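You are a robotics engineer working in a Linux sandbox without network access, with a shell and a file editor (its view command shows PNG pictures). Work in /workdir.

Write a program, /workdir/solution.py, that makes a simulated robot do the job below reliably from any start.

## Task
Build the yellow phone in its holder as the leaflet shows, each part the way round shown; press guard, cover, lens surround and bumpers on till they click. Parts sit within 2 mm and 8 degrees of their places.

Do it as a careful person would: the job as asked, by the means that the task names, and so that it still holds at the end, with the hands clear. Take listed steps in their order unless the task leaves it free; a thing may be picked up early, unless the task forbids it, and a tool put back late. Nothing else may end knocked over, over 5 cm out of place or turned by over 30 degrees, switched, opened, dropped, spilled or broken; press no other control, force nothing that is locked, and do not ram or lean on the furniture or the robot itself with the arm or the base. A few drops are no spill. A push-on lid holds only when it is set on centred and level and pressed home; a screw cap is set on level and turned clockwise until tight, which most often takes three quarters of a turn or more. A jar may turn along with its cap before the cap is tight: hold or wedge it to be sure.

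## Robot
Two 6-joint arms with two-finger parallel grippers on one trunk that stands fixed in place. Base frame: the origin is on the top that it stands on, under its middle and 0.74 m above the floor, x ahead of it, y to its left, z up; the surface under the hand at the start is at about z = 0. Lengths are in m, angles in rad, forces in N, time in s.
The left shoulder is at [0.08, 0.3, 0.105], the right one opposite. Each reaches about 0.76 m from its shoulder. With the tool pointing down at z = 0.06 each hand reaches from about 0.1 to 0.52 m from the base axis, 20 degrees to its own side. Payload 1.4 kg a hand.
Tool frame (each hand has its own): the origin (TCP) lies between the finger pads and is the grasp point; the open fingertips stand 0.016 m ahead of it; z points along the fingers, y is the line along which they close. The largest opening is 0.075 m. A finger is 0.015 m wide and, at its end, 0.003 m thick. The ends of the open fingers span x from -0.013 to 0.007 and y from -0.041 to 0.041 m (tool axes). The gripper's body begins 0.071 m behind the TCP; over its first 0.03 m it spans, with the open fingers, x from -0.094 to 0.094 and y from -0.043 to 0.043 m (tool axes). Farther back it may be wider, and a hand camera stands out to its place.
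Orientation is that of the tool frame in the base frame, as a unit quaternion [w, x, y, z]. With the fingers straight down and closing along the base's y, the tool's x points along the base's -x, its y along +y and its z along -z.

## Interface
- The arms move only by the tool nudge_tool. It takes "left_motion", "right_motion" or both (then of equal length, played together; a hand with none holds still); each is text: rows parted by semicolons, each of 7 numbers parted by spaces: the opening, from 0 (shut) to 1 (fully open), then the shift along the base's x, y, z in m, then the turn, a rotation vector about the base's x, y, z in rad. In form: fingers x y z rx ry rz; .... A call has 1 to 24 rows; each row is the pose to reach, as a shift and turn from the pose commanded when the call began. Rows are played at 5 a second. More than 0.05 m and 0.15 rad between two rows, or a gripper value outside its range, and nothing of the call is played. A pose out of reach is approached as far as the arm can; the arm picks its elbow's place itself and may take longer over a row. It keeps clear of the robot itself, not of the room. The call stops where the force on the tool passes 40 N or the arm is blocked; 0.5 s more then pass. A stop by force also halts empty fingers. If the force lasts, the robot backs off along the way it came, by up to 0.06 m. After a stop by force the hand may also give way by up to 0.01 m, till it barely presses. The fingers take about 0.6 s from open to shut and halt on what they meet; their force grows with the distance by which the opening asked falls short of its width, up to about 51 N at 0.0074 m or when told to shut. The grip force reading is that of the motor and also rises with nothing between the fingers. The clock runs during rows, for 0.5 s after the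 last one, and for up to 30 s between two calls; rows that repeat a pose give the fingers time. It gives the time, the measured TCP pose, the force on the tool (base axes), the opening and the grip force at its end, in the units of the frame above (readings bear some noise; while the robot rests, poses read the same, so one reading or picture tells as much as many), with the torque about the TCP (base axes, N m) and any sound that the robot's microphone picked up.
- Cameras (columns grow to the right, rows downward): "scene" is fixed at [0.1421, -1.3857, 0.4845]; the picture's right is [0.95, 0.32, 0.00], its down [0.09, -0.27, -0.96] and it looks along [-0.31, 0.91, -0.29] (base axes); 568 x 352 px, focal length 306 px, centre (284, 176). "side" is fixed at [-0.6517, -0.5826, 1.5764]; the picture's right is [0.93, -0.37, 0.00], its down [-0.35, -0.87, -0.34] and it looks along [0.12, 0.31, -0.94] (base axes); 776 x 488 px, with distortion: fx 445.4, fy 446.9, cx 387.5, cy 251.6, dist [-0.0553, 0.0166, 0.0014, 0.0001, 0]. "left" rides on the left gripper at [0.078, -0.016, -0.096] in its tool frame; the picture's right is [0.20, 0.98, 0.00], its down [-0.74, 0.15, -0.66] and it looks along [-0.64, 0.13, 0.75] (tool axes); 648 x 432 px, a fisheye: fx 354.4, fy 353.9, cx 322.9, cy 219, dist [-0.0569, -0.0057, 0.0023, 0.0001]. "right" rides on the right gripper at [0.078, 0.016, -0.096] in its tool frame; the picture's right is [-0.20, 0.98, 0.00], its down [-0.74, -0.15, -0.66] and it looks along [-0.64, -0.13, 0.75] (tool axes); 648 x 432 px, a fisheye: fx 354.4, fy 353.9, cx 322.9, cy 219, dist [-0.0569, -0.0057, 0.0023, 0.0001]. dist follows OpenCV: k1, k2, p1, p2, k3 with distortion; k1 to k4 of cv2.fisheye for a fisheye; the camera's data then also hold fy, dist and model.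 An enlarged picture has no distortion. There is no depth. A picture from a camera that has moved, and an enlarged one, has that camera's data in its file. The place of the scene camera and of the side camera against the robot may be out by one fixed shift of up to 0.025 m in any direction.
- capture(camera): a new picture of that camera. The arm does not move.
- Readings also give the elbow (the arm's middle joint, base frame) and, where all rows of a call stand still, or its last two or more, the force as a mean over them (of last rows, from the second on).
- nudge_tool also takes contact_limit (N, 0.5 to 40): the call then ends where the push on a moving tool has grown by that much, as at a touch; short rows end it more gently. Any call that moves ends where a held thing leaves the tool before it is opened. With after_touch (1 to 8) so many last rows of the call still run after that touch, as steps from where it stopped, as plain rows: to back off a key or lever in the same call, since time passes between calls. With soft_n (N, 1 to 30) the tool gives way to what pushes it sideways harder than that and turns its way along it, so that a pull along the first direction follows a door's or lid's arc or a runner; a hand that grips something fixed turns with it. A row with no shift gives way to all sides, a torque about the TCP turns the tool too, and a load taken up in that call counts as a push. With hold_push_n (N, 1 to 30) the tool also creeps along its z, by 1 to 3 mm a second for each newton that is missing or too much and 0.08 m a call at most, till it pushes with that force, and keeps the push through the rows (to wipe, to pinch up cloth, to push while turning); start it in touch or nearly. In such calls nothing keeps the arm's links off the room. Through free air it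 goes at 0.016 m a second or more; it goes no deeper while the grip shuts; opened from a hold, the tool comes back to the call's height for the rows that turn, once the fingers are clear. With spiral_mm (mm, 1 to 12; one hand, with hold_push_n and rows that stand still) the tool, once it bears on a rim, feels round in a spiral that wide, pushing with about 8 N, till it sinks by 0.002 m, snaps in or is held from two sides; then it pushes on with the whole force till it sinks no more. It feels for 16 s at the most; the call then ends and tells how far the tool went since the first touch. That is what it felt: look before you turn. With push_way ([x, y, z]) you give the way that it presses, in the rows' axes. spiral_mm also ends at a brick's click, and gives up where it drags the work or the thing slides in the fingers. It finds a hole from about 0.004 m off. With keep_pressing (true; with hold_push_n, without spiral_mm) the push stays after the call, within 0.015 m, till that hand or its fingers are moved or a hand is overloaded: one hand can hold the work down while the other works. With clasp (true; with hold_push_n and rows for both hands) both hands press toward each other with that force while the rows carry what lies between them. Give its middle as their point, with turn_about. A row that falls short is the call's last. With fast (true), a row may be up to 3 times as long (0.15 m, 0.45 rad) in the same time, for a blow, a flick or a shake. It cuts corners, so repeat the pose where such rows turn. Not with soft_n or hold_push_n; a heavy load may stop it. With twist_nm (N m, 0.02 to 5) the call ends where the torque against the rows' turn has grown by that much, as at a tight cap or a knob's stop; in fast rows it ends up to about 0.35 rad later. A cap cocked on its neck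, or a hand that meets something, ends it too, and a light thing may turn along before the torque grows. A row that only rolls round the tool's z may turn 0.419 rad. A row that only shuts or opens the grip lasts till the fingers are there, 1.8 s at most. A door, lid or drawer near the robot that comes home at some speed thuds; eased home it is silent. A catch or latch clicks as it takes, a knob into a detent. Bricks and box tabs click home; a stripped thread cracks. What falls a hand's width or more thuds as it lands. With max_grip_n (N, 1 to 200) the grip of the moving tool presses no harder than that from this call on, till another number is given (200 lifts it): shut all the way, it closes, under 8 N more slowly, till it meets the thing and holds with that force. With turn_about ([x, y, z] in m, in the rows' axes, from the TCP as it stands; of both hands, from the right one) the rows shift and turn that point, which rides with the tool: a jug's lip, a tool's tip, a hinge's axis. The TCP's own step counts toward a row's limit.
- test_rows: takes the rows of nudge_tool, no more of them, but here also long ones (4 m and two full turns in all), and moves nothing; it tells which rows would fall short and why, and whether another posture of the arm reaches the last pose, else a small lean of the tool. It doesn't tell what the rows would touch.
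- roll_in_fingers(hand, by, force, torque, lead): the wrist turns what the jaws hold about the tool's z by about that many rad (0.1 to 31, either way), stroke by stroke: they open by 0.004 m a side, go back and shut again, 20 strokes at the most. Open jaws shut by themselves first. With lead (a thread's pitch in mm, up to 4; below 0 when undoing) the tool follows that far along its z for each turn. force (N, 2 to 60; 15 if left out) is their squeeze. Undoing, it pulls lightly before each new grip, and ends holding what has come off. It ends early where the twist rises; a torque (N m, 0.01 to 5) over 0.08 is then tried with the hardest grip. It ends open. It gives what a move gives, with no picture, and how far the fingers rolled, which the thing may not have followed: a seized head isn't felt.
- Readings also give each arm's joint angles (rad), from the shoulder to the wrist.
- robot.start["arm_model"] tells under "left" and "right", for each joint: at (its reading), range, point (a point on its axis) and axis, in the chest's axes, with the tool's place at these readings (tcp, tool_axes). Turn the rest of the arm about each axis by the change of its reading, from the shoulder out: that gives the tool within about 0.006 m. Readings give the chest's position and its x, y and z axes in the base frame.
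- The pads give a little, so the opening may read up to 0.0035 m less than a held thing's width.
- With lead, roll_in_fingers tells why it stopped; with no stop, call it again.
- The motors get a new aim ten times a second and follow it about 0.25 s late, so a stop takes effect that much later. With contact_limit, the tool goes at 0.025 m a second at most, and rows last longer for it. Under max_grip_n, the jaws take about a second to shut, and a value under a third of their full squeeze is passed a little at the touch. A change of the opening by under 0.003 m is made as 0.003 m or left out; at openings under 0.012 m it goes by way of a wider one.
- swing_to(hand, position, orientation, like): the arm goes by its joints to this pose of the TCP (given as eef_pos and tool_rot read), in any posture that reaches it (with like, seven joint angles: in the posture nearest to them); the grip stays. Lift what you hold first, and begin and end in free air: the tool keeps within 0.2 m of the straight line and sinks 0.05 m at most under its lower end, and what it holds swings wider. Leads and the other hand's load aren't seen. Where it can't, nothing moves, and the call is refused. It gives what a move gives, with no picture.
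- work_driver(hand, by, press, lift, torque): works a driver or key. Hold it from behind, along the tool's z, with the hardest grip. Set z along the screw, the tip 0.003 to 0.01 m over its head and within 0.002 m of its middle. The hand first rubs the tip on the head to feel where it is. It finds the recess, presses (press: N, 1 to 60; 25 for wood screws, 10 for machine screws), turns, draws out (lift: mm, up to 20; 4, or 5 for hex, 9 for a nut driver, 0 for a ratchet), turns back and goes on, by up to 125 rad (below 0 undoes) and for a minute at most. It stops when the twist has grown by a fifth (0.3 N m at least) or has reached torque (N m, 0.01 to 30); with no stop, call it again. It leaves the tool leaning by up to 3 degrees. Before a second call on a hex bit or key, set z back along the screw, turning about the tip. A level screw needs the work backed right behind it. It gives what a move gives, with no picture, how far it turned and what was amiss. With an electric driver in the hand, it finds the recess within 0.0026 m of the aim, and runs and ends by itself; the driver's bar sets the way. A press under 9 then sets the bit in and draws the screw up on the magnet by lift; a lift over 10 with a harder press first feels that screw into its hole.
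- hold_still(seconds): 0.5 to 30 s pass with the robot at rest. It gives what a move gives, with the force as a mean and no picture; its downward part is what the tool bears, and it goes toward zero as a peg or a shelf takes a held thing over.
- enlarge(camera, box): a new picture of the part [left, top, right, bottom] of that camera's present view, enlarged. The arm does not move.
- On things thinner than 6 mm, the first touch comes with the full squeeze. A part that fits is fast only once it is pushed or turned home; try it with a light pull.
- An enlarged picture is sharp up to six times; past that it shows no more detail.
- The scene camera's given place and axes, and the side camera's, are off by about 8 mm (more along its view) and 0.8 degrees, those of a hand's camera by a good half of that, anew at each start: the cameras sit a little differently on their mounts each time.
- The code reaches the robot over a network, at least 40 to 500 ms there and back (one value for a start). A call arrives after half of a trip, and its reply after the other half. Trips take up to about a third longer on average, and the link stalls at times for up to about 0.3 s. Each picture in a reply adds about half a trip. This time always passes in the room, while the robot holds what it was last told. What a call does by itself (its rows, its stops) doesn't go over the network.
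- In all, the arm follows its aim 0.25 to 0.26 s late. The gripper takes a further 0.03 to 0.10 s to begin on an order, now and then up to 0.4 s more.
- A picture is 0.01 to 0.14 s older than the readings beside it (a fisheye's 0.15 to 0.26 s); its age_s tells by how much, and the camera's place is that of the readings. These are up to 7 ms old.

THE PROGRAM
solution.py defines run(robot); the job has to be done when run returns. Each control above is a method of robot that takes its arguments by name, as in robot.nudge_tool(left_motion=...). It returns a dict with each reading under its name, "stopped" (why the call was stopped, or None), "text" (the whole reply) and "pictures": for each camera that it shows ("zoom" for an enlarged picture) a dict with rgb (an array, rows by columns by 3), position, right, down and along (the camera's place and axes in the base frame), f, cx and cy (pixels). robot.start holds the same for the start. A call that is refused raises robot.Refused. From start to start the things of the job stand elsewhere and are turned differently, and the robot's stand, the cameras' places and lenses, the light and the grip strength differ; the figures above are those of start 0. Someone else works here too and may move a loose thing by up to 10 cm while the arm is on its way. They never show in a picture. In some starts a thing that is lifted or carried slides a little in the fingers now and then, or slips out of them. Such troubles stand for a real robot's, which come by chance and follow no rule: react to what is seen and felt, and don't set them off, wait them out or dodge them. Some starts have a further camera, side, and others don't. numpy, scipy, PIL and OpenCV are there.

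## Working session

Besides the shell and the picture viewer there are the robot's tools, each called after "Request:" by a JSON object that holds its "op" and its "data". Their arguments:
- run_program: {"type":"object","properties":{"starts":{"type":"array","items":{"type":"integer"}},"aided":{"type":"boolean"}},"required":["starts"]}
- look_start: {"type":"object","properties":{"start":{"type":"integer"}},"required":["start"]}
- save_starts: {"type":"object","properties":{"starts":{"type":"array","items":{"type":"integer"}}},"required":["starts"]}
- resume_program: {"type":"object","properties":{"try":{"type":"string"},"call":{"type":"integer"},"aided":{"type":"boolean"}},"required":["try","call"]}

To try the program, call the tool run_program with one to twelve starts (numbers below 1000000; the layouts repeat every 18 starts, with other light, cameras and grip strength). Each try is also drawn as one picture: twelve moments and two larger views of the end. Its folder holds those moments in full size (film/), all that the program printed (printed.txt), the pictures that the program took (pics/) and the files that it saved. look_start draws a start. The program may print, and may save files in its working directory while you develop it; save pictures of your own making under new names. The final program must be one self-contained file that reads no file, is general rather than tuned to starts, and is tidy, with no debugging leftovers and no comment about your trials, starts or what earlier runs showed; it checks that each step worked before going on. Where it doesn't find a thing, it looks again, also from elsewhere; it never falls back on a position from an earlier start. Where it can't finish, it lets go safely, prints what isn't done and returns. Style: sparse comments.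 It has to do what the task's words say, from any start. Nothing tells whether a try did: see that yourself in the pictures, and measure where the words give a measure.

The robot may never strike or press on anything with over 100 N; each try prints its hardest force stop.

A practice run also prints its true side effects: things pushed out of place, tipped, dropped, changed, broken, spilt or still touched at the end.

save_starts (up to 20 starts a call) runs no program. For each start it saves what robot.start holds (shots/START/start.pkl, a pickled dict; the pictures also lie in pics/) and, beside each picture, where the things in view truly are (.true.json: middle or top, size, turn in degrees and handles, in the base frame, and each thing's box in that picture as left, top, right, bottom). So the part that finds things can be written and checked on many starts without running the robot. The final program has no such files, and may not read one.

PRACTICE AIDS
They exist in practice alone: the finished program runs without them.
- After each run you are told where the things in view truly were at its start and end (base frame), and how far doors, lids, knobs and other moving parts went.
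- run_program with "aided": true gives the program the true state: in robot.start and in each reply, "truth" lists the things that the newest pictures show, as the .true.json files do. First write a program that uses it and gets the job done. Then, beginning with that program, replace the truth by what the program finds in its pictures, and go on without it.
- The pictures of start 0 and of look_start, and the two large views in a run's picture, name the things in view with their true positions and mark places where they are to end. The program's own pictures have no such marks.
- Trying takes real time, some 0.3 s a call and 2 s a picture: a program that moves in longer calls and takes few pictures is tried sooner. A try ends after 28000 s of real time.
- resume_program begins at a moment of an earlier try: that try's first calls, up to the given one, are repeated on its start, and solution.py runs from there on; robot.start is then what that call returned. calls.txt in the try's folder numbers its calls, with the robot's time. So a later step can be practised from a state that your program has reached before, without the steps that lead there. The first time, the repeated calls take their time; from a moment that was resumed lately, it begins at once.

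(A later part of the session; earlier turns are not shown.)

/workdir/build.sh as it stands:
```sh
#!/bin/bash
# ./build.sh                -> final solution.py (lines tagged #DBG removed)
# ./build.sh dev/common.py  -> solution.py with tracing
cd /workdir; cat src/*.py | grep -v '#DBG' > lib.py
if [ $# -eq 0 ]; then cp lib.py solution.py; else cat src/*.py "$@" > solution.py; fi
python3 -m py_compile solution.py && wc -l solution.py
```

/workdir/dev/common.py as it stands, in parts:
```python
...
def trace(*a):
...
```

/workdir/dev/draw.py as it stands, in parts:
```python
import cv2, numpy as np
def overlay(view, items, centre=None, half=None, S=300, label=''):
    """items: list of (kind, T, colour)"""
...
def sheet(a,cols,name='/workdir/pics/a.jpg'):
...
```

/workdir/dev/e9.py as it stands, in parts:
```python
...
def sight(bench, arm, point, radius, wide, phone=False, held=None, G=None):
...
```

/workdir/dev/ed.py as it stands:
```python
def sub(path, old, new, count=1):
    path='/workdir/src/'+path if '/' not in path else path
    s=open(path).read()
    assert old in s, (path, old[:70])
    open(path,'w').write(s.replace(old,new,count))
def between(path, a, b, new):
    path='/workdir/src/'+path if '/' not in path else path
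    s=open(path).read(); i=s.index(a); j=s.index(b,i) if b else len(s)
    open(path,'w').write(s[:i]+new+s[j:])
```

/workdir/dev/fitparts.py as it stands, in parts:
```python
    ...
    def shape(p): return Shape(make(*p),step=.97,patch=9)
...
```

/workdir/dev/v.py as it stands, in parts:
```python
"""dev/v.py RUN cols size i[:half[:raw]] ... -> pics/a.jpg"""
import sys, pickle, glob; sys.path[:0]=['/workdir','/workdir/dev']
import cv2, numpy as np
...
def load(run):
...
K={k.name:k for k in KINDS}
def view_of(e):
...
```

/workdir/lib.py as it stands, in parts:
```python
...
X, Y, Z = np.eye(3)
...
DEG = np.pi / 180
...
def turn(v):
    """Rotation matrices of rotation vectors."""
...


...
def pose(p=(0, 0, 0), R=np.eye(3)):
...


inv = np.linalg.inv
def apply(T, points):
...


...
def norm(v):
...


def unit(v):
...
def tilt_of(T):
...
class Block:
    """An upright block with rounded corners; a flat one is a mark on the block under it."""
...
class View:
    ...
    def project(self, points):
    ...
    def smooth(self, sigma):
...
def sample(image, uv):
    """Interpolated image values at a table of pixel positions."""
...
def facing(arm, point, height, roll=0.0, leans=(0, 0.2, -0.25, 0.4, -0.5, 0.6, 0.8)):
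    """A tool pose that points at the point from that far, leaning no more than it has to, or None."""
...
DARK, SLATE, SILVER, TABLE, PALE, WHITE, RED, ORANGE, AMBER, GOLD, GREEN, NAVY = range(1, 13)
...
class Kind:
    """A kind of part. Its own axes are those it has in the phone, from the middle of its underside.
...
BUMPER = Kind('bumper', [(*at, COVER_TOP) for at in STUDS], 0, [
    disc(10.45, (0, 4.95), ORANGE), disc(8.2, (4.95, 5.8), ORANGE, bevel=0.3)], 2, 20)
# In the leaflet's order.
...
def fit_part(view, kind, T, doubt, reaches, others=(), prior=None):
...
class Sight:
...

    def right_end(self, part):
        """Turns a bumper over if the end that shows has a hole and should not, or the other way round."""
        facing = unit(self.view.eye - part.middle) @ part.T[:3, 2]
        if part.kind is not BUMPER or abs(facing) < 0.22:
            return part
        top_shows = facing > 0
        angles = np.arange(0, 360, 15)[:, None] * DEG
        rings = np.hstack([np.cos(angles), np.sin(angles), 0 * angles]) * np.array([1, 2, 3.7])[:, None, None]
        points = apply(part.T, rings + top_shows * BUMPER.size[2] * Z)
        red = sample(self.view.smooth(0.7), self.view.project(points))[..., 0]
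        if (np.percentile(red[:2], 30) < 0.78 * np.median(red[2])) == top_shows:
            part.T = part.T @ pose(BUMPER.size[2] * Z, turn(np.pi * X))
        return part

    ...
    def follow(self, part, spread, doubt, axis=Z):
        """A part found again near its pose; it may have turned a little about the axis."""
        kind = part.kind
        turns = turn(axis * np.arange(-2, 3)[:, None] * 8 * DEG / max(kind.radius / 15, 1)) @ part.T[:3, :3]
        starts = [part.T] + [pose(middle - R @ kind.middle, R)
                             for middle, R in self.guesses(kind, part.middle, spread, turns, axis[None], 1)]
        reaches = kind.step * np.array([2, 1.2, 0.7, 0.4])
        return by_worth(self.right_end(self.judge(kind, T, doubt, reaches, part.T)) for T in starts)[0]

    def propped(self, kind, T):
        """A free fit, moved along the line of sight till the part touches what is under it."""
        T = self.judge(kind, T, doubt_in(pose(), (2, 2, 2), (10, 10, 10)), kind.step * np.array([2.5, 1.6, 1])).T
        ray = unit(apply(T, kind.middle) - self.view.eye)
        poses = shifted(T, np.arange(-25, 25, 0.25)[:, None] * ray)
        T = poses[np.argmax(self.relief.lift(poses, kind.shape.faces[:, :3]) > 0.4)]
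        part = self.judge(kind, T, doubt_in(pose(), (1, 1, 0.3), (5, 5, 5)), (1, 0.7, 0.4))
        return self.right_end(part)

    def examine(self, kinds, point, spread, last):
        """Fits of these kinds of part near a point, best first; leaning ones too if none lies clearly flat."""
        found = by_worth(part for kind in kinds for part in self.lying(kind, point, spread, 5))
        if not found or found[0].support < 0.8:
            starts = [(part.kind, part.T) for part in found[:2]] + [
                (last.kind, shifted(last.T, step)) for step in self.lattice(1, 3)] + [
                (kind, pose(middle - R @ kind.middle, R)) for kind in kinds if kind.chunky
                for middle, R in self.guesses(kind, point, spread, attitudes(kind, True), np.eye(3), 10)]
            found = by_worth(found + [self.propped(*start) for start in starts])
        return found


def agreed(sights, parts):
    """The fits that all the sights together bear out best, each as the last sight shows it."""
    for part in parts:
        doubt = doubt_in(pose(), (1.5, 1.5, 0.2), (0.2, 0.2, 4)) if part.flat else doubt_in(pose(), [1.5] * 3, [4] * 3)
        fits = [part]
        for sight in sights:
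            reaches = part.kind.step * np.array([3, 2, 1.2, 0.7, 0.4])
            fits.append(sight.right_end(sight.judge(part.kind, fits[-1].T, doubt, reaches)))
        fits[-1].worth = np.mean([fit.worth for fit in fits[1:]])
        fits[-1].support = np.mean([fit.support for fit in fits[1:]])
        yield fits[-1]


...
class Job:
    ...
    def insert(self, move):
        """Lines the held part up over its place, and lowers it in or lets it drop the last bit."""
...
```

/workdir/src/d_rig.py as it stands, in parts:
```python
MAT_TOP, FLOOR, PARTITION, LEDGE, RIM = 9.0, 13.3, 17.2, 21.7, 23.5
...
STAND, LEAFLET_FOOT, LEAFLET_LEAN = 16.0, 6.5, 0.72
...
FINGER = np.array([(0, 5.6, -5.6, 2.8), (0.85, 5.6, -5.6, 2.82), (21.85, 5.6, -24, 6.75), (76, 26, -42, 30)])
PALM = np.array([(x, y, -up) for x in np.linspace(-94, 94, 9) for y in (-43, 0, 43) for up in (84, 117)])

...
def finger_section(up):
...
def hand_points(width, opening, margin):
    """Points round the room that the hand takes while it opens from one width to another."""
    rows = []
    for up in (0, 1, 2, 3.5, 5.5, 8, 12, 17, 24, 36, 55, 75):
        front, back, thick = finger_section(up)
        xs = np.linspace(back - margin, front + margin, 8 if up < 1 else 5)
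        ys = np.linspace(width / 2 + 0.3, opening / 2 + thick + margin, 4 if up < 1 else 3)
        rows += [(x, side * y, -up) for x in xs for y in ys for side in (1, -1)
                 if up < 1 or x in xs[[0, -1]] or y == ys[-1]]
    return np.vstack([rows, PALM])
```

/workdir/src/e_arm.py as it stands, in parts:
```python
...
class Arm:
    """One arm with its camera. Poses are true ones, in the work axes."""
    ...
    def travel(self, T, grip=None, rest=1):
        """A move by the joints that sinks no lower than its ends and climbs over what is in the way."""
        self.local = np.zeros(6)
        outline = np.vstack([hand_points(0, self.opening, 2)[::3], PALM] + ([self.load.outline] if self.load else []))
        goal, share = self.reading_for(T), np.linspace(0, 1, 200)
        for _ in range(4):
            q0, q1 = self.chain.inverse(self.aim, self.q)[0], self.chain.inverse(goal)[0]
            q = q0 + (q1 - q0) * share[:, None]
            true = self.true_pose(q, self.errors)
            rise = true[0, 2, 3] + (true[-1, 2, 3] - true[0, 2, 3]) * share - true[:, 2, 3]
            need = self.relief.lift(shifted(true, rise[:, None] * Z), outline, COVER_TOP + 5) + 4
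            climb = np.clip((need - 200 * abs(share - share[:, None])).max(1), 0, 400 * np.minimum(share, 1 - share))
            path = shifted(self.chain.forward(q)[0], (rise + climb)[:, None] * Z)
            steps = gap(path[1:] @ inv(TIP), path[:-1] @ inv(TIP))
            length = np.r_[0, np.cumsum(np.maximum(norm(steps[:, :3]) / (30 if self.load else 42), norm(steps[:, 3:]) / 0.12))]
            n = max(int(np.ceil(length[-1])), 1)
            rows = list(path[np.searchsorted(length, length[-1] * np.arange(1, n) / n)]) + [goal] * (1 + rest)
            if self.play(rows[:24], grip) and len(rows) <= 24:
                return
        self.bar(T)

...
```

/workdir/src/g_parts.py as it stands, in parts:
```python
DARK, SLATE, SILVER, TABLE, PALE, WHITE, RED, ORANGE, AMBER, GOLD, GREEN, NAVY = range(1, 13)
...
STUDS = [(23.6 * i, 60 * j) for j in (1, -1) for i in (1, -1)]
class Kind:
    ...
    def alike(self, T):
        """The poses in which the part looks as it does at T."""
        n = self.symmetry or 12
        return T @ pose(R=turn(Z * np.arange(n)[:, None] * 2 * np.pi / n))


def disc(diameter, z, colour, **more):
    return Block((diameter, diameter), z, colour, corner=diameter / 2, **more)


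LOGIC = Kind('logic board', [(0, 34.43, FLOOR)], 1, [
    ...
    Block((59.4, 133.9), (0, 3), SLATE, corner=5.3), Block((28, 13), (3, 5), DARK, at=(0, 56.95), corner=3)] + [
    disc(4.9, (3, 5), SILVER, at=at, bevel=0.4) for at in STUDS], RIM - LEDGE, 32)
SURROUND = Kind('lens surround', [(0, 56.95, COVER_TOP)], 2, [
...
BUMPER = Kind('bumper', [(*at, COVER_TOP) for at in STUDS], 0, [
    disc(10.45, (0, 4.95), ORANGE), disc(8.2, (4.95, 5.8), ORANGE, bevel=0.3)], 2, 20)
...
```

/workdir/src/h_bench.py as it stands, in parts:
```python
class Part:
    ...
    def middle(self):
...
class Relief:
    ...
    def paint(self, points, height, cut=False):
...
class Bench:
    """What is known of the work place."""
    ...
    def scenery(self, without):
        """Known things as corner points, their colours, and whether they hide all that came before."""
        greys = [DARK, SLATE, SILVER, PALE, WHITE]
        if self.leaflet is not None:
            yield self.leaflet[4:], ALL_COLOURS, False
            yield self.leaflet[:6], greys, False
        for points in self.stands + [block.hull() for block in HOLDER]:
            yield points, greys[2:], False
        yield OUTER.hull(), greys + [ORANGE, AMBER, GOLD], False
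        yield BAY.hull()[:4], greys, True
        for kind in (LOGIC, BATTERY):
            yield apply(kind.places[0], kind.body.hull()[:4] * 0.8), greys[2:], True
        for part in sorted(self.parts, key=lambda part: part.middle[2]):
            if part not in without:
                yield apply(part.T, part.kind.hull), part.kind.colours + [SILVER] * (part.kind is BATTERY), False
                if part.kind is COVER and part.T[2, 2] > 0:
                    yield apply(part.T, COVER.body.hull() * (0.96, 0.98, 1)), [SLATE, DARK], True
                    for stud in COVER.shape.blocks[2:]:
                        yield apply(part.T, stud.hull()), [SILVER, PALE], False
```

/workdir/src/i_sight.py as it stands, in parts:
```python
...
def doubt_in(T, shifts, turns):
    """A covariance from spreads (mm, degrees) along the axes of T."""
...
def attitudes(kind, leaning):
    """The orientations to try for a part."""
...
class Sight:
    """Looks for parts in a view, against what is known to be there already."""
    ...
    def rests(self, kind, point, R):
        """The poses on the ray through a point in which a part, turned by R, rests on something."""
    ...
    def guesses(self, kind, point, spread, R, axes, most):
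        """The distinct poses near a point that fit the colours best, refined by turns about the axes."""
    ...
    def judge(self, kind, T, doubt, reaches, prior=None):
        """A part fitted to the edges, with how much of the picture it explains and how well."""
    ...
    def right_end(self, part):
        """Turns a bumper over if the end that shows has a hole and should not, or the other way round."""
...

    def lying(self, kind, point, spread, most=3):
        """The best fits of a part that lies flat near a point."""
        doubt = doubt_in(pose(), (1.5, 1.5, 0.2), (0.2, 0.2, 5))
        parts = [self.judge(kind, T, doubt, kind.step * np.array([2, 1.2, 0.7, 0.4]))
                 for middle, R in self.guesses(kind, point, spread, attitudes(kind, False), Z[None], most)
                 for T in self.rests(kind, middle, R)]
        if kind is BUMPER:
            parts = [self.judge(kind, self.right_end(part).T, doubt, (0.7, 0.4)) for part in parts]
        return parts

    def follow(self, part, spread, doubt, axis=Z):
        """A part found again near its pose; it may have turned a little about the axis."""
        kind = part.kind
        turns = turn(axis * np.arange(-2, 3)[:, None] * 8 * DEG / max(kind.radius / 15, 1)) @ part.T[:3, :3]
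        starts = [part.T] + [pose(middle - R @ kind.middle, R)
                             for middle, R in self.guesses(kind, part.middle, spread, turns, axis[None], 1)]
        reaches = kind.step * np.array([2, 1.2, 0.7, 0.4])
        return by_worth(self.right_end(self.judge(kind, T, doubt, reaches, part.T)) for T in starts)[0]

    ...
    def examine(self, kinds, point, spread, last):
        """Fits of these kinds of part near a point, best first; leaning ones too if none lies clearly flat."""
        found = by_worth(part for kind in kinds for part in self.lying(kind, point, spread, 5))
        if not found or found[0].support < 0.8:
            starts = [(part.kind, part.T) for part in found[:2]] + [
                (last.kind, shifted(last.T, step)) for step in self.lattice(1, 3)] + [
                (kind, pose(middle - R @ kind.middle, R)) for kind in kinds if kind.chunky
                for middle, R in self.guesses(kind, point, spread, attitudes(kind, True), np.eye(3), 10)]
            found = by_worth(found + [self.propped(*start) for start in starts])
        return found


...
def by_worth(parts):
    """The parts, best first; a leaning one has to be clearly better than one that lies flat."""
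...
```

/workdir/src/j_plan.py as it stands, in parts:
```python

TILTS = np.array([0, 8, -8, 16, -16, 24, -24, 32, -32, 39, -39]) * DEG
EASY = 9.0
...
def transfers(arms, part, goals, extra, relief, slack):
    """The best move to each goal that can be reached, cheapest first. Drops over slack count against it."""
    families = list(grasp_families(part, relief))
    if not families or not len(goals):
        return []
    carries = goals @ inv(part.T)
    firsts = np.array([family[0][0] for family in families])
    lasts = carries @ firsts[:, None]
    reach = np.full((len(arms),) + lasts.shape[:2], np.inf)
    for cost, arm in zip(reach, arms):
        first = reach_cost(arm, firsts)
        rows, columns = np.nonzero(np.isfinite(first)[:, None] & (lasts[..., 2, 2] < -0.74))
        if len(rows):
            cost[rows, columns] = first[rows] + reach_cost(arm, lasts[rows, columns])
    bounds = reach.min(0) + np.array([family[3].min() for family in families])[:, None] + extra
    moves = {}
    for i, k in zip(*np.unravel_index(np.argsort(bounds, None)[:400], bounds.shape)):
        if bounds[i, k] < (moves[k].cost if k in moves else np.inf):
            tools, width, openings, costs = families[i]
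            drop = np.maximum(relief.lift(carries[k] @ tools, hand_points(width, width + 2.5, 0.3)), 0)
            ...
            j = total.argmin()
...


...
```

View /workdir/pics/a.jpg

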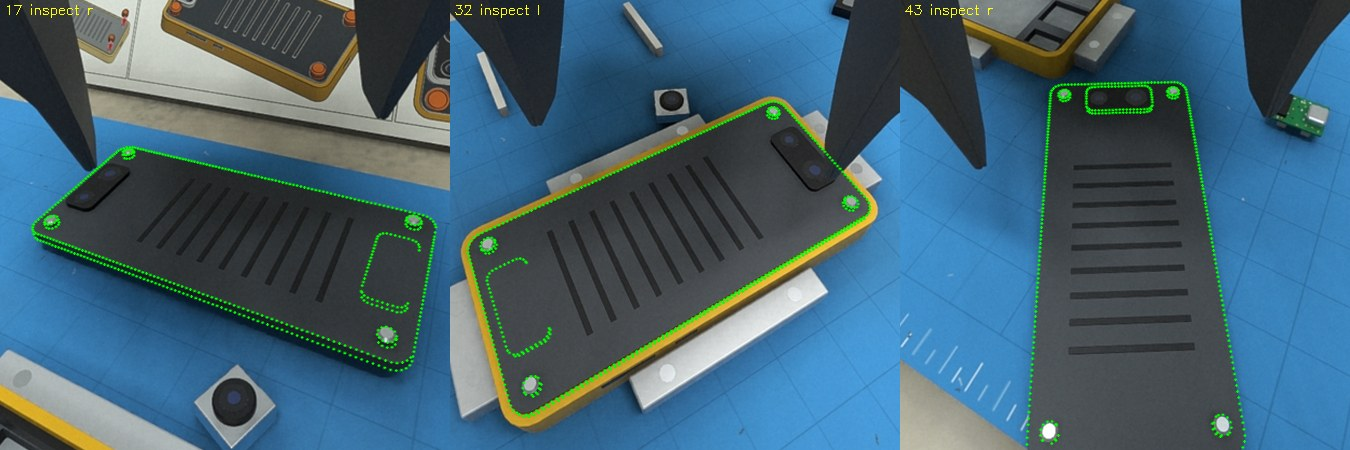

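```bash
cd /workdir; cat > dev/h.py <<'EOF'
import sys; sys.path[:0]=['/workdir','/workdir/dev']
from v import *
import time
np.set_printoptions(precision=2,suppress=True,linewidth=200)
class FakeArm:
    def __init__(s,e):
        s.opening=e['opening']; s.errors=None; s.balance=[e['balance']]*3; s._m=inv(e['tool'])@e['cam'][1]; s.tool=e['tool']
    def mount(s,_): return s._m
    hand_solids=Arm.hand_solids; hand_hulls=Arm.hand_hulls
def bench_of(e):
    b=Bench(); b.leaflet=e['leaflet']; b.stands=list(e['stands'])
    for st in b.stands: b.fixed.paint(st,STAND)
    for n,T,seated in e['bench']:
        p=Part(K[n],T); p.seated=seated; b.parts.append(p)
    return b
def part_of(e,i=0): return Part(K[e['parts'][i][0]],e['parts'][i][1])
def sight_of(e):
    b=bench_of(e); wo=[]
    if e['parts'] and e['tag']!='tile':
        p=part_of(e); wo=[q for q in b.parts if q.kind is p.kind and norm(q.middle-p.middle)<8]
    return Sight(view_of(e),FakeArm(e),b,wo)
def describe(p):
    if p is None: return 'none'
    return '%s %s t%.0f y%.0f w%.0f sh%.2f su%.2f' % (p.kind.name[:7], p.middle.round(1), tilt_of(p.T) / DEG, np.arctan2(p.T[1, 0], p.T[0, 0]) / DEG, p.worth, p.share, p.support)
EOF
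python3 - <<'EOF'
import sys; sys.path.insert(0,'/workdir/dev')
from ed import *
sub('d_rig.py',"PALM = np.array([(x, y, -up) for x in np.linspace(-94, 94, 9) for y in (-43, 0, 43) for up in (84, 117)])",
"""# The hand's profile farther up, from the fingers' backs round to the camera: x, height, reach beside the opening.
PROFILE = np.array([(-33, 32, 11), (-42, 41, 14), (-52, 48, 17), (-62, 54, 20), (-72, 58, 21), (-82, 61, 23),
                    (-96, 65, 25), (-96, 120, 25), (-50, 70, 27), (8, 36, 13), (9, 55, 20), (12, 78, 30),
                    (45, 108, 20), (78, 97, 20), (100, 108, 20)])""")
between('d_rig.py',"    for up in (0, 1, 2, 3.5, 5.5, 8, 12, 17, 24, 36, 55, 75):",None,"""    for up in (0, 1, 2, 3.5, 5.5, 8, 12, 17, 24):
        front, back, thick = finger_section(up)
        xs = np.linspace(back - margin, front + margin, 8 if up < 1 else 5)
        ys = np.linspace(width / 2 + 0.3, opening / 2 + thick + margin, 4 if up < 1 else 3)
        rows += [(x, side * y, -up) for x in xs for y in ys for side in (1, -1)
                 if up < 1 or x in xs[[0, -1]] or y == ys[-1]]
    return np.array(rows + [(x, y * (opening / 2 + side + margin), margin - up)
                            for x, up, side in PROFILE for y in np.linspace(-1, 1, 7)])
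""")
sub('e_arm.py',"np.vstack([hand_points(0, self.opening, 2)[::3], PALM] + ([self.load.outline] if self.load else []))",
 "np.vstack([hand_points(0, self.opening, 2)] + ([self.load.outline] if self.load else []))")
sub('j_plan.py',"TILTS = np.array([0, 8, -8, 16, -16, 24, -24, 32, -32, 39, -39]) * DEG","TILTS = np.array([0, 8, -8, 16, -16, 24, -24, 30, -32, 34, -39, -45]) * DEG")
sub('j_plan.py',"lasts[..., 2, 2] < -0.74","lasts[..., 2, 2] < -0.68")
sub('g_parts.py',"""    disc(4.9, (3, 5), SILVER, at=at, bevel=0.4) for at in STUDS], RIM - LEDGE, 32)""",
"""    disc(4.9, (3, 5), SILVER, at=at, bevel=0.4) for at in STUDS] + [
    Block((38, 2), (3, 3), None, at=(0, y)) for y in (-40, -32)], RIM - LEDGE, 32)""")
sub('h_bench.py',"COVER.shape.blocks[2:]","COVER.shape.blocks[2:6]")
sub('g_parts.py',"""        return T @ pose(R=turn(Z * np.arange(n)[:, None] * 2 * np.pi / n))
""","""        return T @ pose(R=turn(Z * np.arange(n)[:, None] * 2 * np.pi / n))

    def twins(self, T):
        \"\"\"Other poses in which the part has much the same outline as at T.\"\"\"
        axes = (X, Y, Z) if self.symmetry == 1 else (X,)
        return [T @ pose(self.middle, turn(np.pi * axis)) @ pose(-self.middle) for axis in axes]
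""")
sub('i_sight.py',"""        found = by_worth(part for kind in kinds for part in self.lying(kind, point, spread, 5))
""","""        found = by_worth(part for kind in kinds for part in self.lying(kind, point, spread, 5))
        found = by_worth(found + [self.laid(part.kind, T) for part in found[:2] for T in part.kind.twins(part.T)])
""")
between('i_sight.py',"    def lying(self","    def follow(",'''    def laid(self, kind, T):
        doubt = doubt_in(pose(), (1.5, 1.5, 0.2), (0.2, 0.2, 5))
        return self.judge(kind, T, doubt, kind.step * np.array([2, 1.2, 0.7, 0.4]))

    def lying(self, kind, point, spread, most=3):
        """The best fits of a part that lies flat near a point."""
        parts = [self.laid(kind, T) for middle, R in self.guesses(kind, point, spread, attitudes(kind, False), Z[None], most)
                 for T in self.rests(kind, middle, R)]
        if kind is BUMPER:
            parts = [self.laid(kind, self.right_end(part).T) for part in parts]
        return parts

''')
EOF
grep -n PALM src/*; ./build.sh dev/common.py; cat > dev/u1.py <<'EOF'
from h import *
for w in sys.argv[1:]:
    r,ii=w.split(':'); L=load(r)
    for i in ii.split(','):
        e=L[int(i)]; s=sight_of(e); p=part_of(e); t0=time.time()
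        f=s.examine([p.kind],p.middle,4+p.kind.radius/8,p)
        print(r,i,' | '.join(describe(q) for q in f[:4]),'%.1fs'%(time.time()-t0))
EOF
python3 dev/u1.py 019_start12:17,32,36,37,43 019_start2:18,26,27,34 018_start1:130
```

```text
1996 solution.py
019_start12 17 cover [110.1  -0.   18.4] t0 y0 w7668 sh0.71 su0.93 | cover [110.2  -0.   18.4] t0 y0 w7622 sh0.71 su0.92 | cover [110.2  -0.1  18.4] t0 y-180 w6216 sh0.71 su0.75 | cover [110.2  -0.1  18.4] t0 y-180 w6207 sh0.71 su0.74 0.3s
019_start12 32 cover [-0.7  0.3 24.5] t1 y0 w1325 sh0.06 su0.66 | cover [-0.8  0.2 24.8] t1 y0 w1305 sh0.06 su0.66 | cover [-0.8  0.2 24.9] t1 y0 w1275 sh0.06 su0.65 | cover [ 1.9  0.2 15.8] t0 y180 w1094 sh0.14 su0.32 0.8s
019_start12 36 cover [ 4.   2.6 15.8] t180 y-16 w1200 sh0.16 su0.26 | cover [ 4.   2.6 15.8] t180 y164 w1200 sh0.16 su0.26 | cover [ 3.8  2.6 15.9] t180 y164 w1186 sh0.16 su0.25 | cover [ 3.8  2.6 15.9] t180 y-16 w1186 sh0.16 su0.25 0.8s
019_start12 37 cover [ 0.2  0.1 24.3] t180 y-14 w1757 sh0.09 su0.88 | cover [ 0.2  0.1 24.2] t180 y-14 w1730 sh0.09 su0.88 | cover [ 0.2  0.1 24.1] t180 y-14 w1714 sh0.09 su0.87 | cover [ 0.2  0.1 24.2] t180 y-14 w1703 sh0.09 su0.87 0.7s
019_start12 43 cover [ -80.2 -128.2   11.3] t0 y-60 w8581 sh0.81 su0.84 | cover [ -80.2 -128.2   11.4] t0 y-60 w8568 sh0.81 su0.84 | cover [ -80.2 -128.2   11.3] t0 y120 w7671 sh0.80 su0.69 | cover [ -80.2 -128.2   11.3] t0 y120 w7670 sh0.80 su0.69 0.3s
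019_start2 18 cover [110.1  -0.1  18.4] t0 y-0 w7886 sh0.72 su0.95 | cover [110.2  -0.1  18.4] t0 y0 w7843 sh0.72 su0.95 | cover [110.2  -0.1  18.3] t0 y-180 w6408 sh0.71 su0.76 | cover [110.2  -0.1  18.3] t0 y-180 w6358 sh0.71 su0.75 0.3s
019_start2 26 cover [-98.5   5.   11.5] t180 y61 w6638 sh0.76 su0.31 | cover [-98.5   5.   11.5] t180 y-119 w6638 sh0.76 su0.31 | cover [-99.    5.   11.5] t180 y-118 w6556 sh0.75 su0.24 | cover [-99.    5.   11.5] t180 y62 w6556 sh0.75 su0.24 0.8s
019_start2 27 cover [-99.1   4.4  19.3] t11 y-119 w7319 sh0.69 su0.79 | cover [-98.9   4.7  18.5] t180 y60 w6150 sh0.67 su0.57 | cover [-98.9   4.7  18.5] t180 y-120 w6150 sh0.67 su0.57 | cover [-99.    4.4  19.6] t11 y-119 w7197 sh0.69 su0.77 0.7s
019_start2 34 cover [-98.6 -44.9  11.3] t0 y0 w8577 sh0.80 su0.84 | cover [-98.6 -44.9  11.2] t0 y-180 w7322 sh0.79 su0.62 | cover [-99.4 -44.8  11.1] t180 y0 w6872 sh0.75 su0.58 | cover [-99.4 -44.8  11.1] t180 y-180 w6872 sh0.75 su0.58 0.3s
018_start1 130 cover [109.6   0.3  18.9] t0 y-0 w8108 sh0.76 su0.84 | cover [109.7   0.2  18.8] t0 y-0 w8076 sh0.76 su0.84 | cover [109.7   0.3  18.7] t0 y180 w6690 sh0.75 su0.60 | cover [109.6   0.3  18.9] t0 y180 w6654 sh0.75 su0.59 0.3s
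```

```bash
cd /workdir; python3 dev/p.py 019_start12 | cut -c1-400; python3 dev/v.py 019_start12 4 380 33-40
```

```text
## 019_start12
141 cover l f c3.3 t8/8 w59 g g g h-1.3 m0.9 m0.9 down4.3/2.6/0.1 m0.3 down4.3/2.6/1.1 m0.5 down4.3/2.6/0.3 m0.4 down4.3/2.6/1.2 m0.2 down4.3/2.6/0.2 d1.3 L(-0.1 0.3 1.5 t0 y0) P0:0.0 L(-0.1 0.6 0.6 t1 y0) P4:0.0 L(-0.1 0.6 0.7 t1 y0) P6:0.0 !!the cover did not go home
482 cover l f c2.3 t1/0 w59 g h-59.4 !!the fingers did not get hold of the cover
533 cover l r c0.8 t0/0 w59 g g h-1.3
618 cover l f c1.3 t0/0 w59 g g g h-1.3 m3.6 m1.1 down4.3/2.6/1.9 m0.6 down4.3/2.6/0.4 m0.6 down4.3/2.6/-0.4 m0.5 down4.3/2.6/-0.6 d1.8 L(0.0 0.4 1.8 t0 y-0) SNAP P0:0.0
797 surrou r f c2.1 t24/24 w34 g h-1.6 m1.0 m0.5 down4.5/2.8/0.6 m0.6 down4.5/2.8/-0.1 m0.4 down4.5/2.8/0.9 m0.6 down4.5/2.8/0.0 m0.6 down4.5/2.8/1.4 m0.3 down4.5/2.8/-0.0 d1.5 L(0.5 0.4 1.2 t0 y-1) P0:0.0 L(0.6 -0.1 1.1 t0 y0) SNAP P4:0.0
1038 bumper l f c1.1 t0/0 w10 g h-2.8 SLIDE0.3/5 m0.4 m3.6 m1.4 m0.2 m0.2 down5.9/2.8/0.2 d2.0 L(0.3 -0.1 1.3 t1 y-0) SNAP P0:0.0
1175 bumper l r c6.9 t39/38 w10 g h-4.0 BROKEN !!('it slipped out of the fingers', array([-82.48,  37.32,
1251 bumper l r c6.2 t39/39 w10 g h-10.4 !!the fingers did not get hold of the bumper
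1312 bumper r f c2.5 t16/16 w10 g h-3.3 m0.2 m0.7 m1.0 m0.1 m0.4 down5.9/2.8/1.3 m0.8 m0.6 m0.3 m0.3 down5.9/2.8/0.6 d0.7 L(0.3 0.2 1.4 t1 y-0) SNAP P0:0.0 ssssss
1578 bumper l r c7.0 t39/39 w10 g h-3.4
1644 bumper l r c6.9 t39/38 w10 g h-3.7 SLIDE5.7/177
1726 bumper l r c7.4 t39/39 w10 !!the bumper is not as it was
1755 bumper l r c7.3 t39/39 w10 g g g g h-4.3 !!the fingers did not get hold of the bumper s
1890 bumper l r c7.3 t39/39 w10 !!the bumper is not as it was
1918 bumper l r c7.2 t39/38 w10 g g h-4.4 !!the fingers did not get hold of the bumper
1997 bumper l r c7.4 t39/38 w10 g h-2.6
2072 bumper r r c6.9 t39/38 w10 g h-3.9 SLIDE5.2/178
2142 bumper l r c6.9 t39/38 w10 g h-4.2 !!the fingers did not get hold of the bumper
2190 bumper r r c6.9 t39/38 w10 g h-2.2 SLIDE3.2/180
2277 bumper r r c7.3 t39/38 w10 !!the bumper is not as it was 2296 END real 1449 s, cpu 119 s
```

View /workdir/pics/a.jpg

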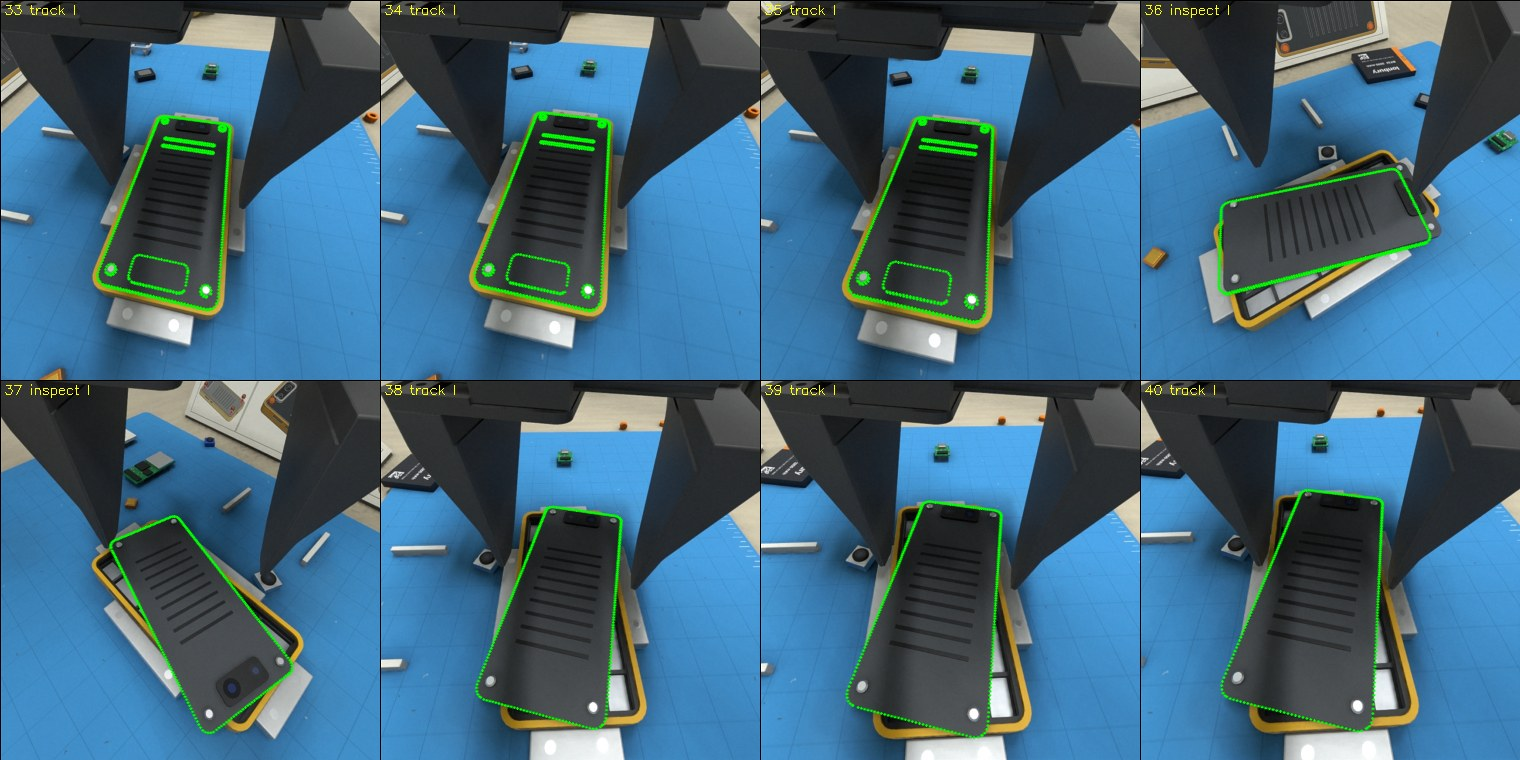

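```bash
cd /workdir; grep -n "inspect bumper\|track bumper\|slide bumper" -A2 runs/019_start12/trace.txt | grep -v "^--" | grep "bumper\|pic" | awk '/bumper/{l=$0} /pic/{if(l!="")print $2,$3,substr(l,index(l,":")+1,70); l=""}' | sed -n '8,60p' | cut -c1-110
```

```text
[pic 80   track bumper [-167.2 -131.3    2.8] t180 y15 w120 sh0.21 su0.71 [-0.
[pic 81   track bumper [-167.8 -131.3    2.8] t180 y15 w51 sh-0.15 su0.63 [-0.
[pic 82   inspect bumper [ -95.2 -277.5    4.8] t83 y-1 w135 sh0.62 su0.73
[pic 83   inspect bumper [ -95.3 -277.1    4.5] t95 y-7 w148 sh0.49 su0.73
[pic 84   inspect bumper [ -95.5 -277.5    5.1] t91 y-6 w136 sh0.61 su0.66
[pic 85   track bumper [ -95.5 -278.1    5.1] t91 y-5 w199 sh0.13 su0.82 [-0.0
[pic 86   track bumper [ -95.6 -278.1    5.1] t91 y-5 w166 sh-0.02 su0.81 [-0.
[pic 87   track bumper [ -95.7 -278.     5.1] t91 y-5 w94 sh-0.36 su0.78 [-0.0
[pic 88   inspect bumper [ -92.2 -282.3    4.8] t92 y-5 w-64 sh-0.72 su0.11
[pic 89   inspect bumper [ -93.  -281.7    5.1] t92 y-4 w-70 sh-0.70 su0.07
[pic 90   inspect bumper [ -92.3 -281.     4.9] t88 y-4 w-73 sh-0.68 su0.10
[pic 91   inspect bumper [-160.1 -289.4    2.8] t0 y-9 w313 sh0.76 su0.94
[pic 92   track bumper [-158.7 -288.5    2.8] t0 y-10 w153 sh0.42 su0.67 [ 1.3
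[pic 93   track bumper [-159.  -288.5    2.8] t0 y-10 w135 sh0.28 su0.67 [-0.2
[pic 94   track bumper [-158.9 -287.9    2.8] t0 y-10 w107 sh-0.07 su0.70 [ 0.
[pic 95 849-  in hand bumper [-23.5  60.2  37.6] t0 y-90 w51 sh0.05 su0.59 [-1
[pic 111   inspect bumper [-89.3  42.9  13.9] t94 y-28 w138 sh0.62 su0.71
[pic 112   inspect bumper [-89.4  42.8  13.7] t91 y-28 w131 sh0.64 su0.64
[pic 113   inspect bumper [-89.2  43.4  13. ] t91 y-28 w139 sh0.47 su0.67
[pic 114   track bumper [-89.3  43.2  13. ] t91 y-29 w60 sh0.63 su0.39 [-0.12 -
[pic 115   track bumper [-89.1  43.6  13. ] t91 y-28 w66 sh0.51 su0.47 [ 0.23  
[pic 116   track bumper [-89.   43.8  13. ] t91 y-28 w92 sh0.51 su0.56 [0.09 0.
[pic 117 1010-  in hand bumper [-90.4 -97.1  24.8] t13 y-150 w-12 sh-0.30 su0.3
[pic 118   inspect bumper [-91.6 -96.2  11.8] t180 y7 w254 sh0.57 su0.99
[pic 119   track bumper [-91.5 -96.9  11.8] t180 y7 w171 sh0.21 su0.84 [ 0.11 -
[pic 120   track bumper [-91.5 -97.1  11.8] t180 y7 w116 sh0.10 su0.74 [ 0.03 -
[pic 121   track bumper [-91.4 -97.3  11.8] t180 y7 w74 sh-0.10 su0.69 [ 0.05 -
[pic 122 1056-  in hand bumper [-82.5  33.8  26. ] t79 y150 w16 sh0.24 su0.25 [
[pic 123   inspect bumper [-82.   35.6  13.9] t84 y-26 w152 sh0.61 su0.80
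[pic 124   inspect bumper [-81.2  37.   13.1] t90 y150 w145 sh0.62 su0.72
[pic 125   inspect bumper [-81.8  36.2  12.9] t91 y150 w146 sh0.49 su0.70
[pic 126   track bumper [-82.6  33.7  12.9] t89 y150 w94 sh0.18 su0.61 [ 2.05  
[pic 127   inspect bumper [-81.9  35.8  13.8] t94 y-28 w111 sh0.61 su0.59
[pic 128   inspect bumper [-81.5  36.6  14.1] t90 y150 w127 sh0.61 su0.61
[pic 129   inspect bumper [-81.8  36.2  12.9] t91 y150 w140 sh0.54 su0.67
[pic 130   track bumper [-81.9  36.1  12.9] t91 y150 w59 sh0.62 su0.38 [-0.13 -
[pic 131   track bumper [-81.9  36.1  12.9] t91 y150 w59 sh0.63 su0.38 [-0.04 -
[pic 132   track bumper [-82.   35.9  12.9] t91 y150 w58 sh0.61 su0.39 [-0.11 -
[pic 133   track bumper [-82.   36.   12.9] t91 y150 w58 sh0.61 su0.39 [ 0.04  
[pic 134   track bumper [-82.   36.   12.9] t91 y150 w54 sh0.61 su0.36 [ 0.07  
[pic 135   track bumper [-82.   35.9  12.9] t91 y150 w58 sh0.61 su0.39 [-0.1  -
[pic 136   inspect bumper [-82.8  39.9  13.6] t92 y151 w-62 sh-0.72 su0.07
[pic 137   inspect bumper [-80.6  33.1  13.6] t88 y151 w-73 sh-0.79 su0.03
[pic 138   inspect bumper [-78.7  35.8  13.5] t92 y150 w-77 sh-0.79 su0.02
[pic 140   inspect bumper [-94.5  42.4  14.1] t82 y-27 w145 sh0.59 su0.78
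[pic 141   inspect bumper [-94.   43.3  14.1] t90 y150 w132 sh0.62 su0.62
[pic 142   inspect bumper [-94.2  42.8  12.9] t91 y150 w140 sh0.49 su0.67
[pic 143   track bumper [-95.1  40.9  12.9] t89 y150 w73 sh0.13 su0.58 [ 1.99  
[pic 144   inspect bumper [-94.5  42.4  14. ] t81 y-17 w158 sh0.54 su0.83
[pic 145   inspect bumper [-93.6  43.7  12.9] t90 y-30 w143 sh0.62 su0.71
[pic 146   inspect bumper [-94.3  42.7  12.8] t90 y-30 w141 sh0.43 su0.69
[pic 147   track bumper [-94.4  42.8  12.8] t90 y-30 w67 sh0.63 su0.44 [-0.13  
[pic 148   track bumper [-94.4  42.7  12.8] t90 y-31 w68 sh0.64 su0.45 [-0.01 -
```

```bash
cd /workdir; python3 - <<'EOF'
import sys; sys.path.insert(0,'dev')
from h import *
L=load('019_start12'); ims=[]
for i in (82,83,84,85,111,112,113,114,117,122,123,124):
    e=L[i]; v=view_of(e); p=part_of(e)
    ims+=[overlay(v,[],p.middle,11,190,str(i)),overlay(v,[(p.kind,p.T,(0,255,0))],p.middle,11,190,'%.2f'%(unit(v.eye-p.middle)@p.T[:3,2]))]
sheet(ims,8)
EOF
```

```text
(no output)
```

View /workdir/pics/a.jpg

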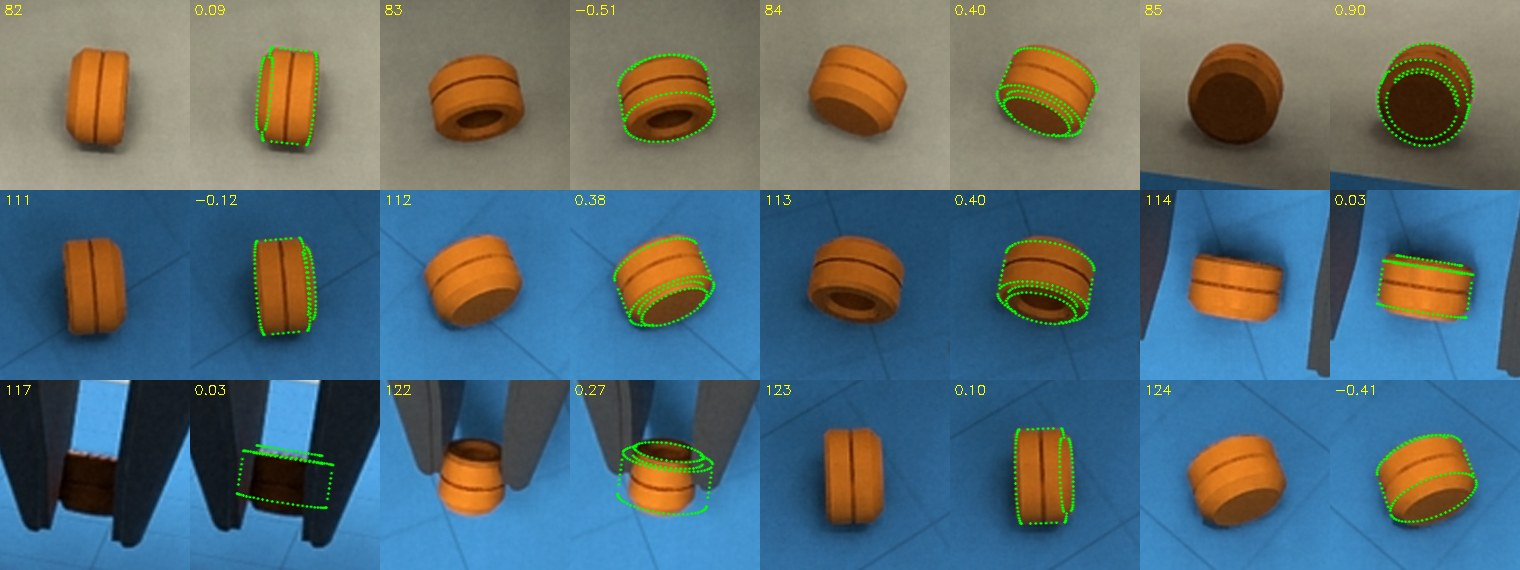

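```bash
cd /workdir; cat > dev/u2.py <<'EOF'
from h import *
import itertools
S=[]
for r in ('019_start12','019_start2','019_start16'):
    L=load(r)
    for i,e in enumerate(L):
        if e['tag'] in('inspect','track') and e['parts'] and e['parts'][0][0]=='bumper':
            s=sight_of(e); p=part_of(e); q=s.laid(BUMPER,p.T)
            if q.share>0.2 and (r=='019_start12' or len(S)%2==0 or e['tag']=='inspect') and len(S)<70:
                s.density=None; S.append((s.view,s.hand,p.T,r[4:]+':%d'%i))
print(len(S))
res=[]
for d,h,b,dt,H in itertools.product((10.45,10.7),(4.95,5.2),(0,0.6,0.85),(7.8,8.2),(5.8,6.0)):
    k=Kind('b',[(0,0,0)],0,[disc(d,(0,h),ORANGE,bevel=b),disc(dt,(h,H),ORANGE,bevel=.3)])
    f=[max(fit_part(v,k,U,doubt_in(pose(),(1,1,.5),(2,2,3)),(1.2,.7,.4,.4),hand).support for U in [T]+k.twins(T)[:abs(T[2,2])<.5]) for v,hand,T,_ in S]
    f=np.array(f); up=np.array([s[2][2,2] for s in S])
    res.append((f.mean().round(3),f[up>.5].mean().round(3),f[abs(up)<.5].mean().round(3),f[up<-.5].mean().round(3),d,h,b,dt,H))
for r in sorted(res,key=lambda r:-r[0])[:8]+res[2:3]: print(*r)
EOF
timeout 570 python3 dev/u2.py
```

```text
70Traceback (most recent call last):
  File "/workdir/dev/u2.py", line 15, in <module>
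    f=[max(fit_part(v,k,U,doubt_in(pose(),(1,1,.5),(2,2,3)),(1.2,.7,.4,.4),hand).support for U in [T]+k.twins(T)[:abs(T[2,2])<.5]) for v,hand,T,_ in S]
                                                                                                      ~~~~~~~~~~^^^^^^^^^^^^^^^^^
TypeError: slice indices must be integers or None or have an __index__ method
```

```bash
cd /workdir; sed -i 's/\[:abs(T\[2,2\])<.5\]/[:int(abs(T[2,2])<.5)]/' dev/u2.py; timeout 570 python3 dev/u2.py
```

```text
70
0.77 0.76 0.743 0.895 10.45 4.95 0 8.2 6.0
0.749 0.741 0.722 0.873 10.45 4.95 0 7.8 6.0
0.723 0.737 0.678 0.877 10.45 4.95 0 8.2 5.8
0.72 0.683 0.698 0.879 10.45 5.2 0 8.2 6.0
0.719 0.738 0.668 0.885 10.45 5.2 0.6 7.8 6.0
0.71 0.732 0.652 0.903 10.45 4.95 0 7.8 5.8
0.709 0.727 0.659 0.871 10.45 5.2 0.6 8.2 6.0
0.708 0.735 0.66 0.849 10.7 5.2 0.6 8.2 6.0
0.723 0.737 0.678 0.877 10.45 4.95 0 8.2 5.8
```

```bash
cd /workdir; python3 - <<'EOF'
import sys; sys.path.insert(0,'/workdir/dev')
from ed import *
sub('g_parts.py',"disc(8.2, (4.95, 5.8), ORANGE","disc(8.2, (4.95, 6), ORANGE")
between('i_sight.py',"    def right_end(","    def laid(",'''    def facing(self, part):
        return unit(self.view.eye - part.middle) @ part.T[:3, 2]

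    def closed_end_shows(self, bumper):
        """The closed end of a bumper is of one even colour; the other has the hole."""
        T = self.laid(BUMPER, bumper.T if self.facing(bumper) > 0 else BUMPER.twins(bumper.T)[0]).T
        angles = np.arange(0, 360, 15)[:, None] * DEG
        rings = np.hstack([np.cos(angles), np.sin(angles), 0 * angles]) * np.array([1, 1.9, 2.8])[:, None, None]
        red = sample(self.view.smooth(0.7), self.view.project(apply(T, rings + BUMPER.size[2] * Z)))[..., 0]
        trace('  even %.2f facing %.2f' % (np.percentile(red, 12) / np.percentile(red, 85), self.facing(bumper)))  #DBG
        return np.percentile(red, 12) > 0.76 * np.percentile(red, 85)

''')
between('i_sight.py',"        parts = [self.laid(kind, T) for middle","    def follow(",'''        return [self.laid(kind, T) for middle, R in self.guesses(kind, point, spread, attitudes(kind, False), Z[None], most)
                for T in self.rests(kind, middle, R)]

''')
sub('i_sight.py',"self.right_end(self.judge(kind, T, doubt, reaches, part.T))","self.judge(kind, T, doubt, reaches, part.T)")
sub('i_sight.py',"""        part = self.judge(kind, T, doubt_in(pose(), (1, 1, 0.3), (5, 5, 5)), (1, 0.7, 0.4))
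        return self.right_end(part)
""","""        return self.judge(kind, T, doubt_in(pose(), (1, 1, 0.3), (5, 5, 5)), (1, 0.7, 0.4))

    def with_twins(self, parts):
        parts = by_worth(parts)
        return by_worth(parts + [self.laid(part.kind, T) for part in parts[:2] for T in part.kind.twins(part.T)])
""")
sub('i_sight.py',"""        found = by_worth(part for kind in kinds for part in self.lying(kind, point, spread, 5))
        found = by_worth(found + [self.laid(part.kind, T) for part in found[:2] for T in part.kind.twins(part.T)])
""","""        found = self.with_twins(part for kind in kinds for part in self.lying(kind, point, spread, 5))
""")
sub('i_sight.py',"found = by_worth(found + [self.propped(*start) for start in starts])","found = self.with_twins(found + [self.propped(*start) for start in starts])")
sub('i_sight.py',"sight.right_end(sight.judge(part.kind, fits[-1].T, doubt, reaches))","sight.judge(part.kind, fits[-1].T, doubt, reaches)")
EOF
./build.sh dev/common.py; cat > dev/u3.py <<'EOF'
from h import *
import lib
lib.trace=print
src=open('/workdir/src/i_sight.py').read()
for r in ('019_start12','019_start2','019_start16'):
    L=load(r); out=[]
    for i,e in enumerate(L):
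        if e['tag'] in('inspect',) and e['parts'] and e['parts'][0][0]=='bumper':
            s=sight_of(e); p=part_of(e); f=s.examine([BUMPER],p.middle,4.6,p)
            if not f or f[0].share<0.2: continue
            b=f[0]
            T = s.laid(BUMPER, b.T if s.facing(b) > 0 else BUMPER.twins(b.T)[0]).T
            angles = np.arange(0, 360, 15)[:, None] * DEG
            rings = np.hstack([np.cos(angles), np.sin(angles), 0 * angles]) * np.array([1, 1.9, 2.8])[:, None, None]
            red = sample(s.view.smooth(0.7), s.view.project(apply(T, rings + BUMPER.size[2] * Z)))[..., 0]
            out.append(overlay(s.view,[],b.middle,9,130,'%d %.2f %.2f'%(i,np.percentile(red,12)/np.percentile(red,85),abs(s.facing(b)))))
            cv2.putText(out[-1],'t%d s%.2f'%(tilt_of(b.T)/DEG,b.support),(4,124),0,.45,(255,255,255))
    globals().setdefault('A',[]).extend(out)
sheet(A,11)
EOF
python3 dev/u3.py
```

```text
1993 solution.py
```

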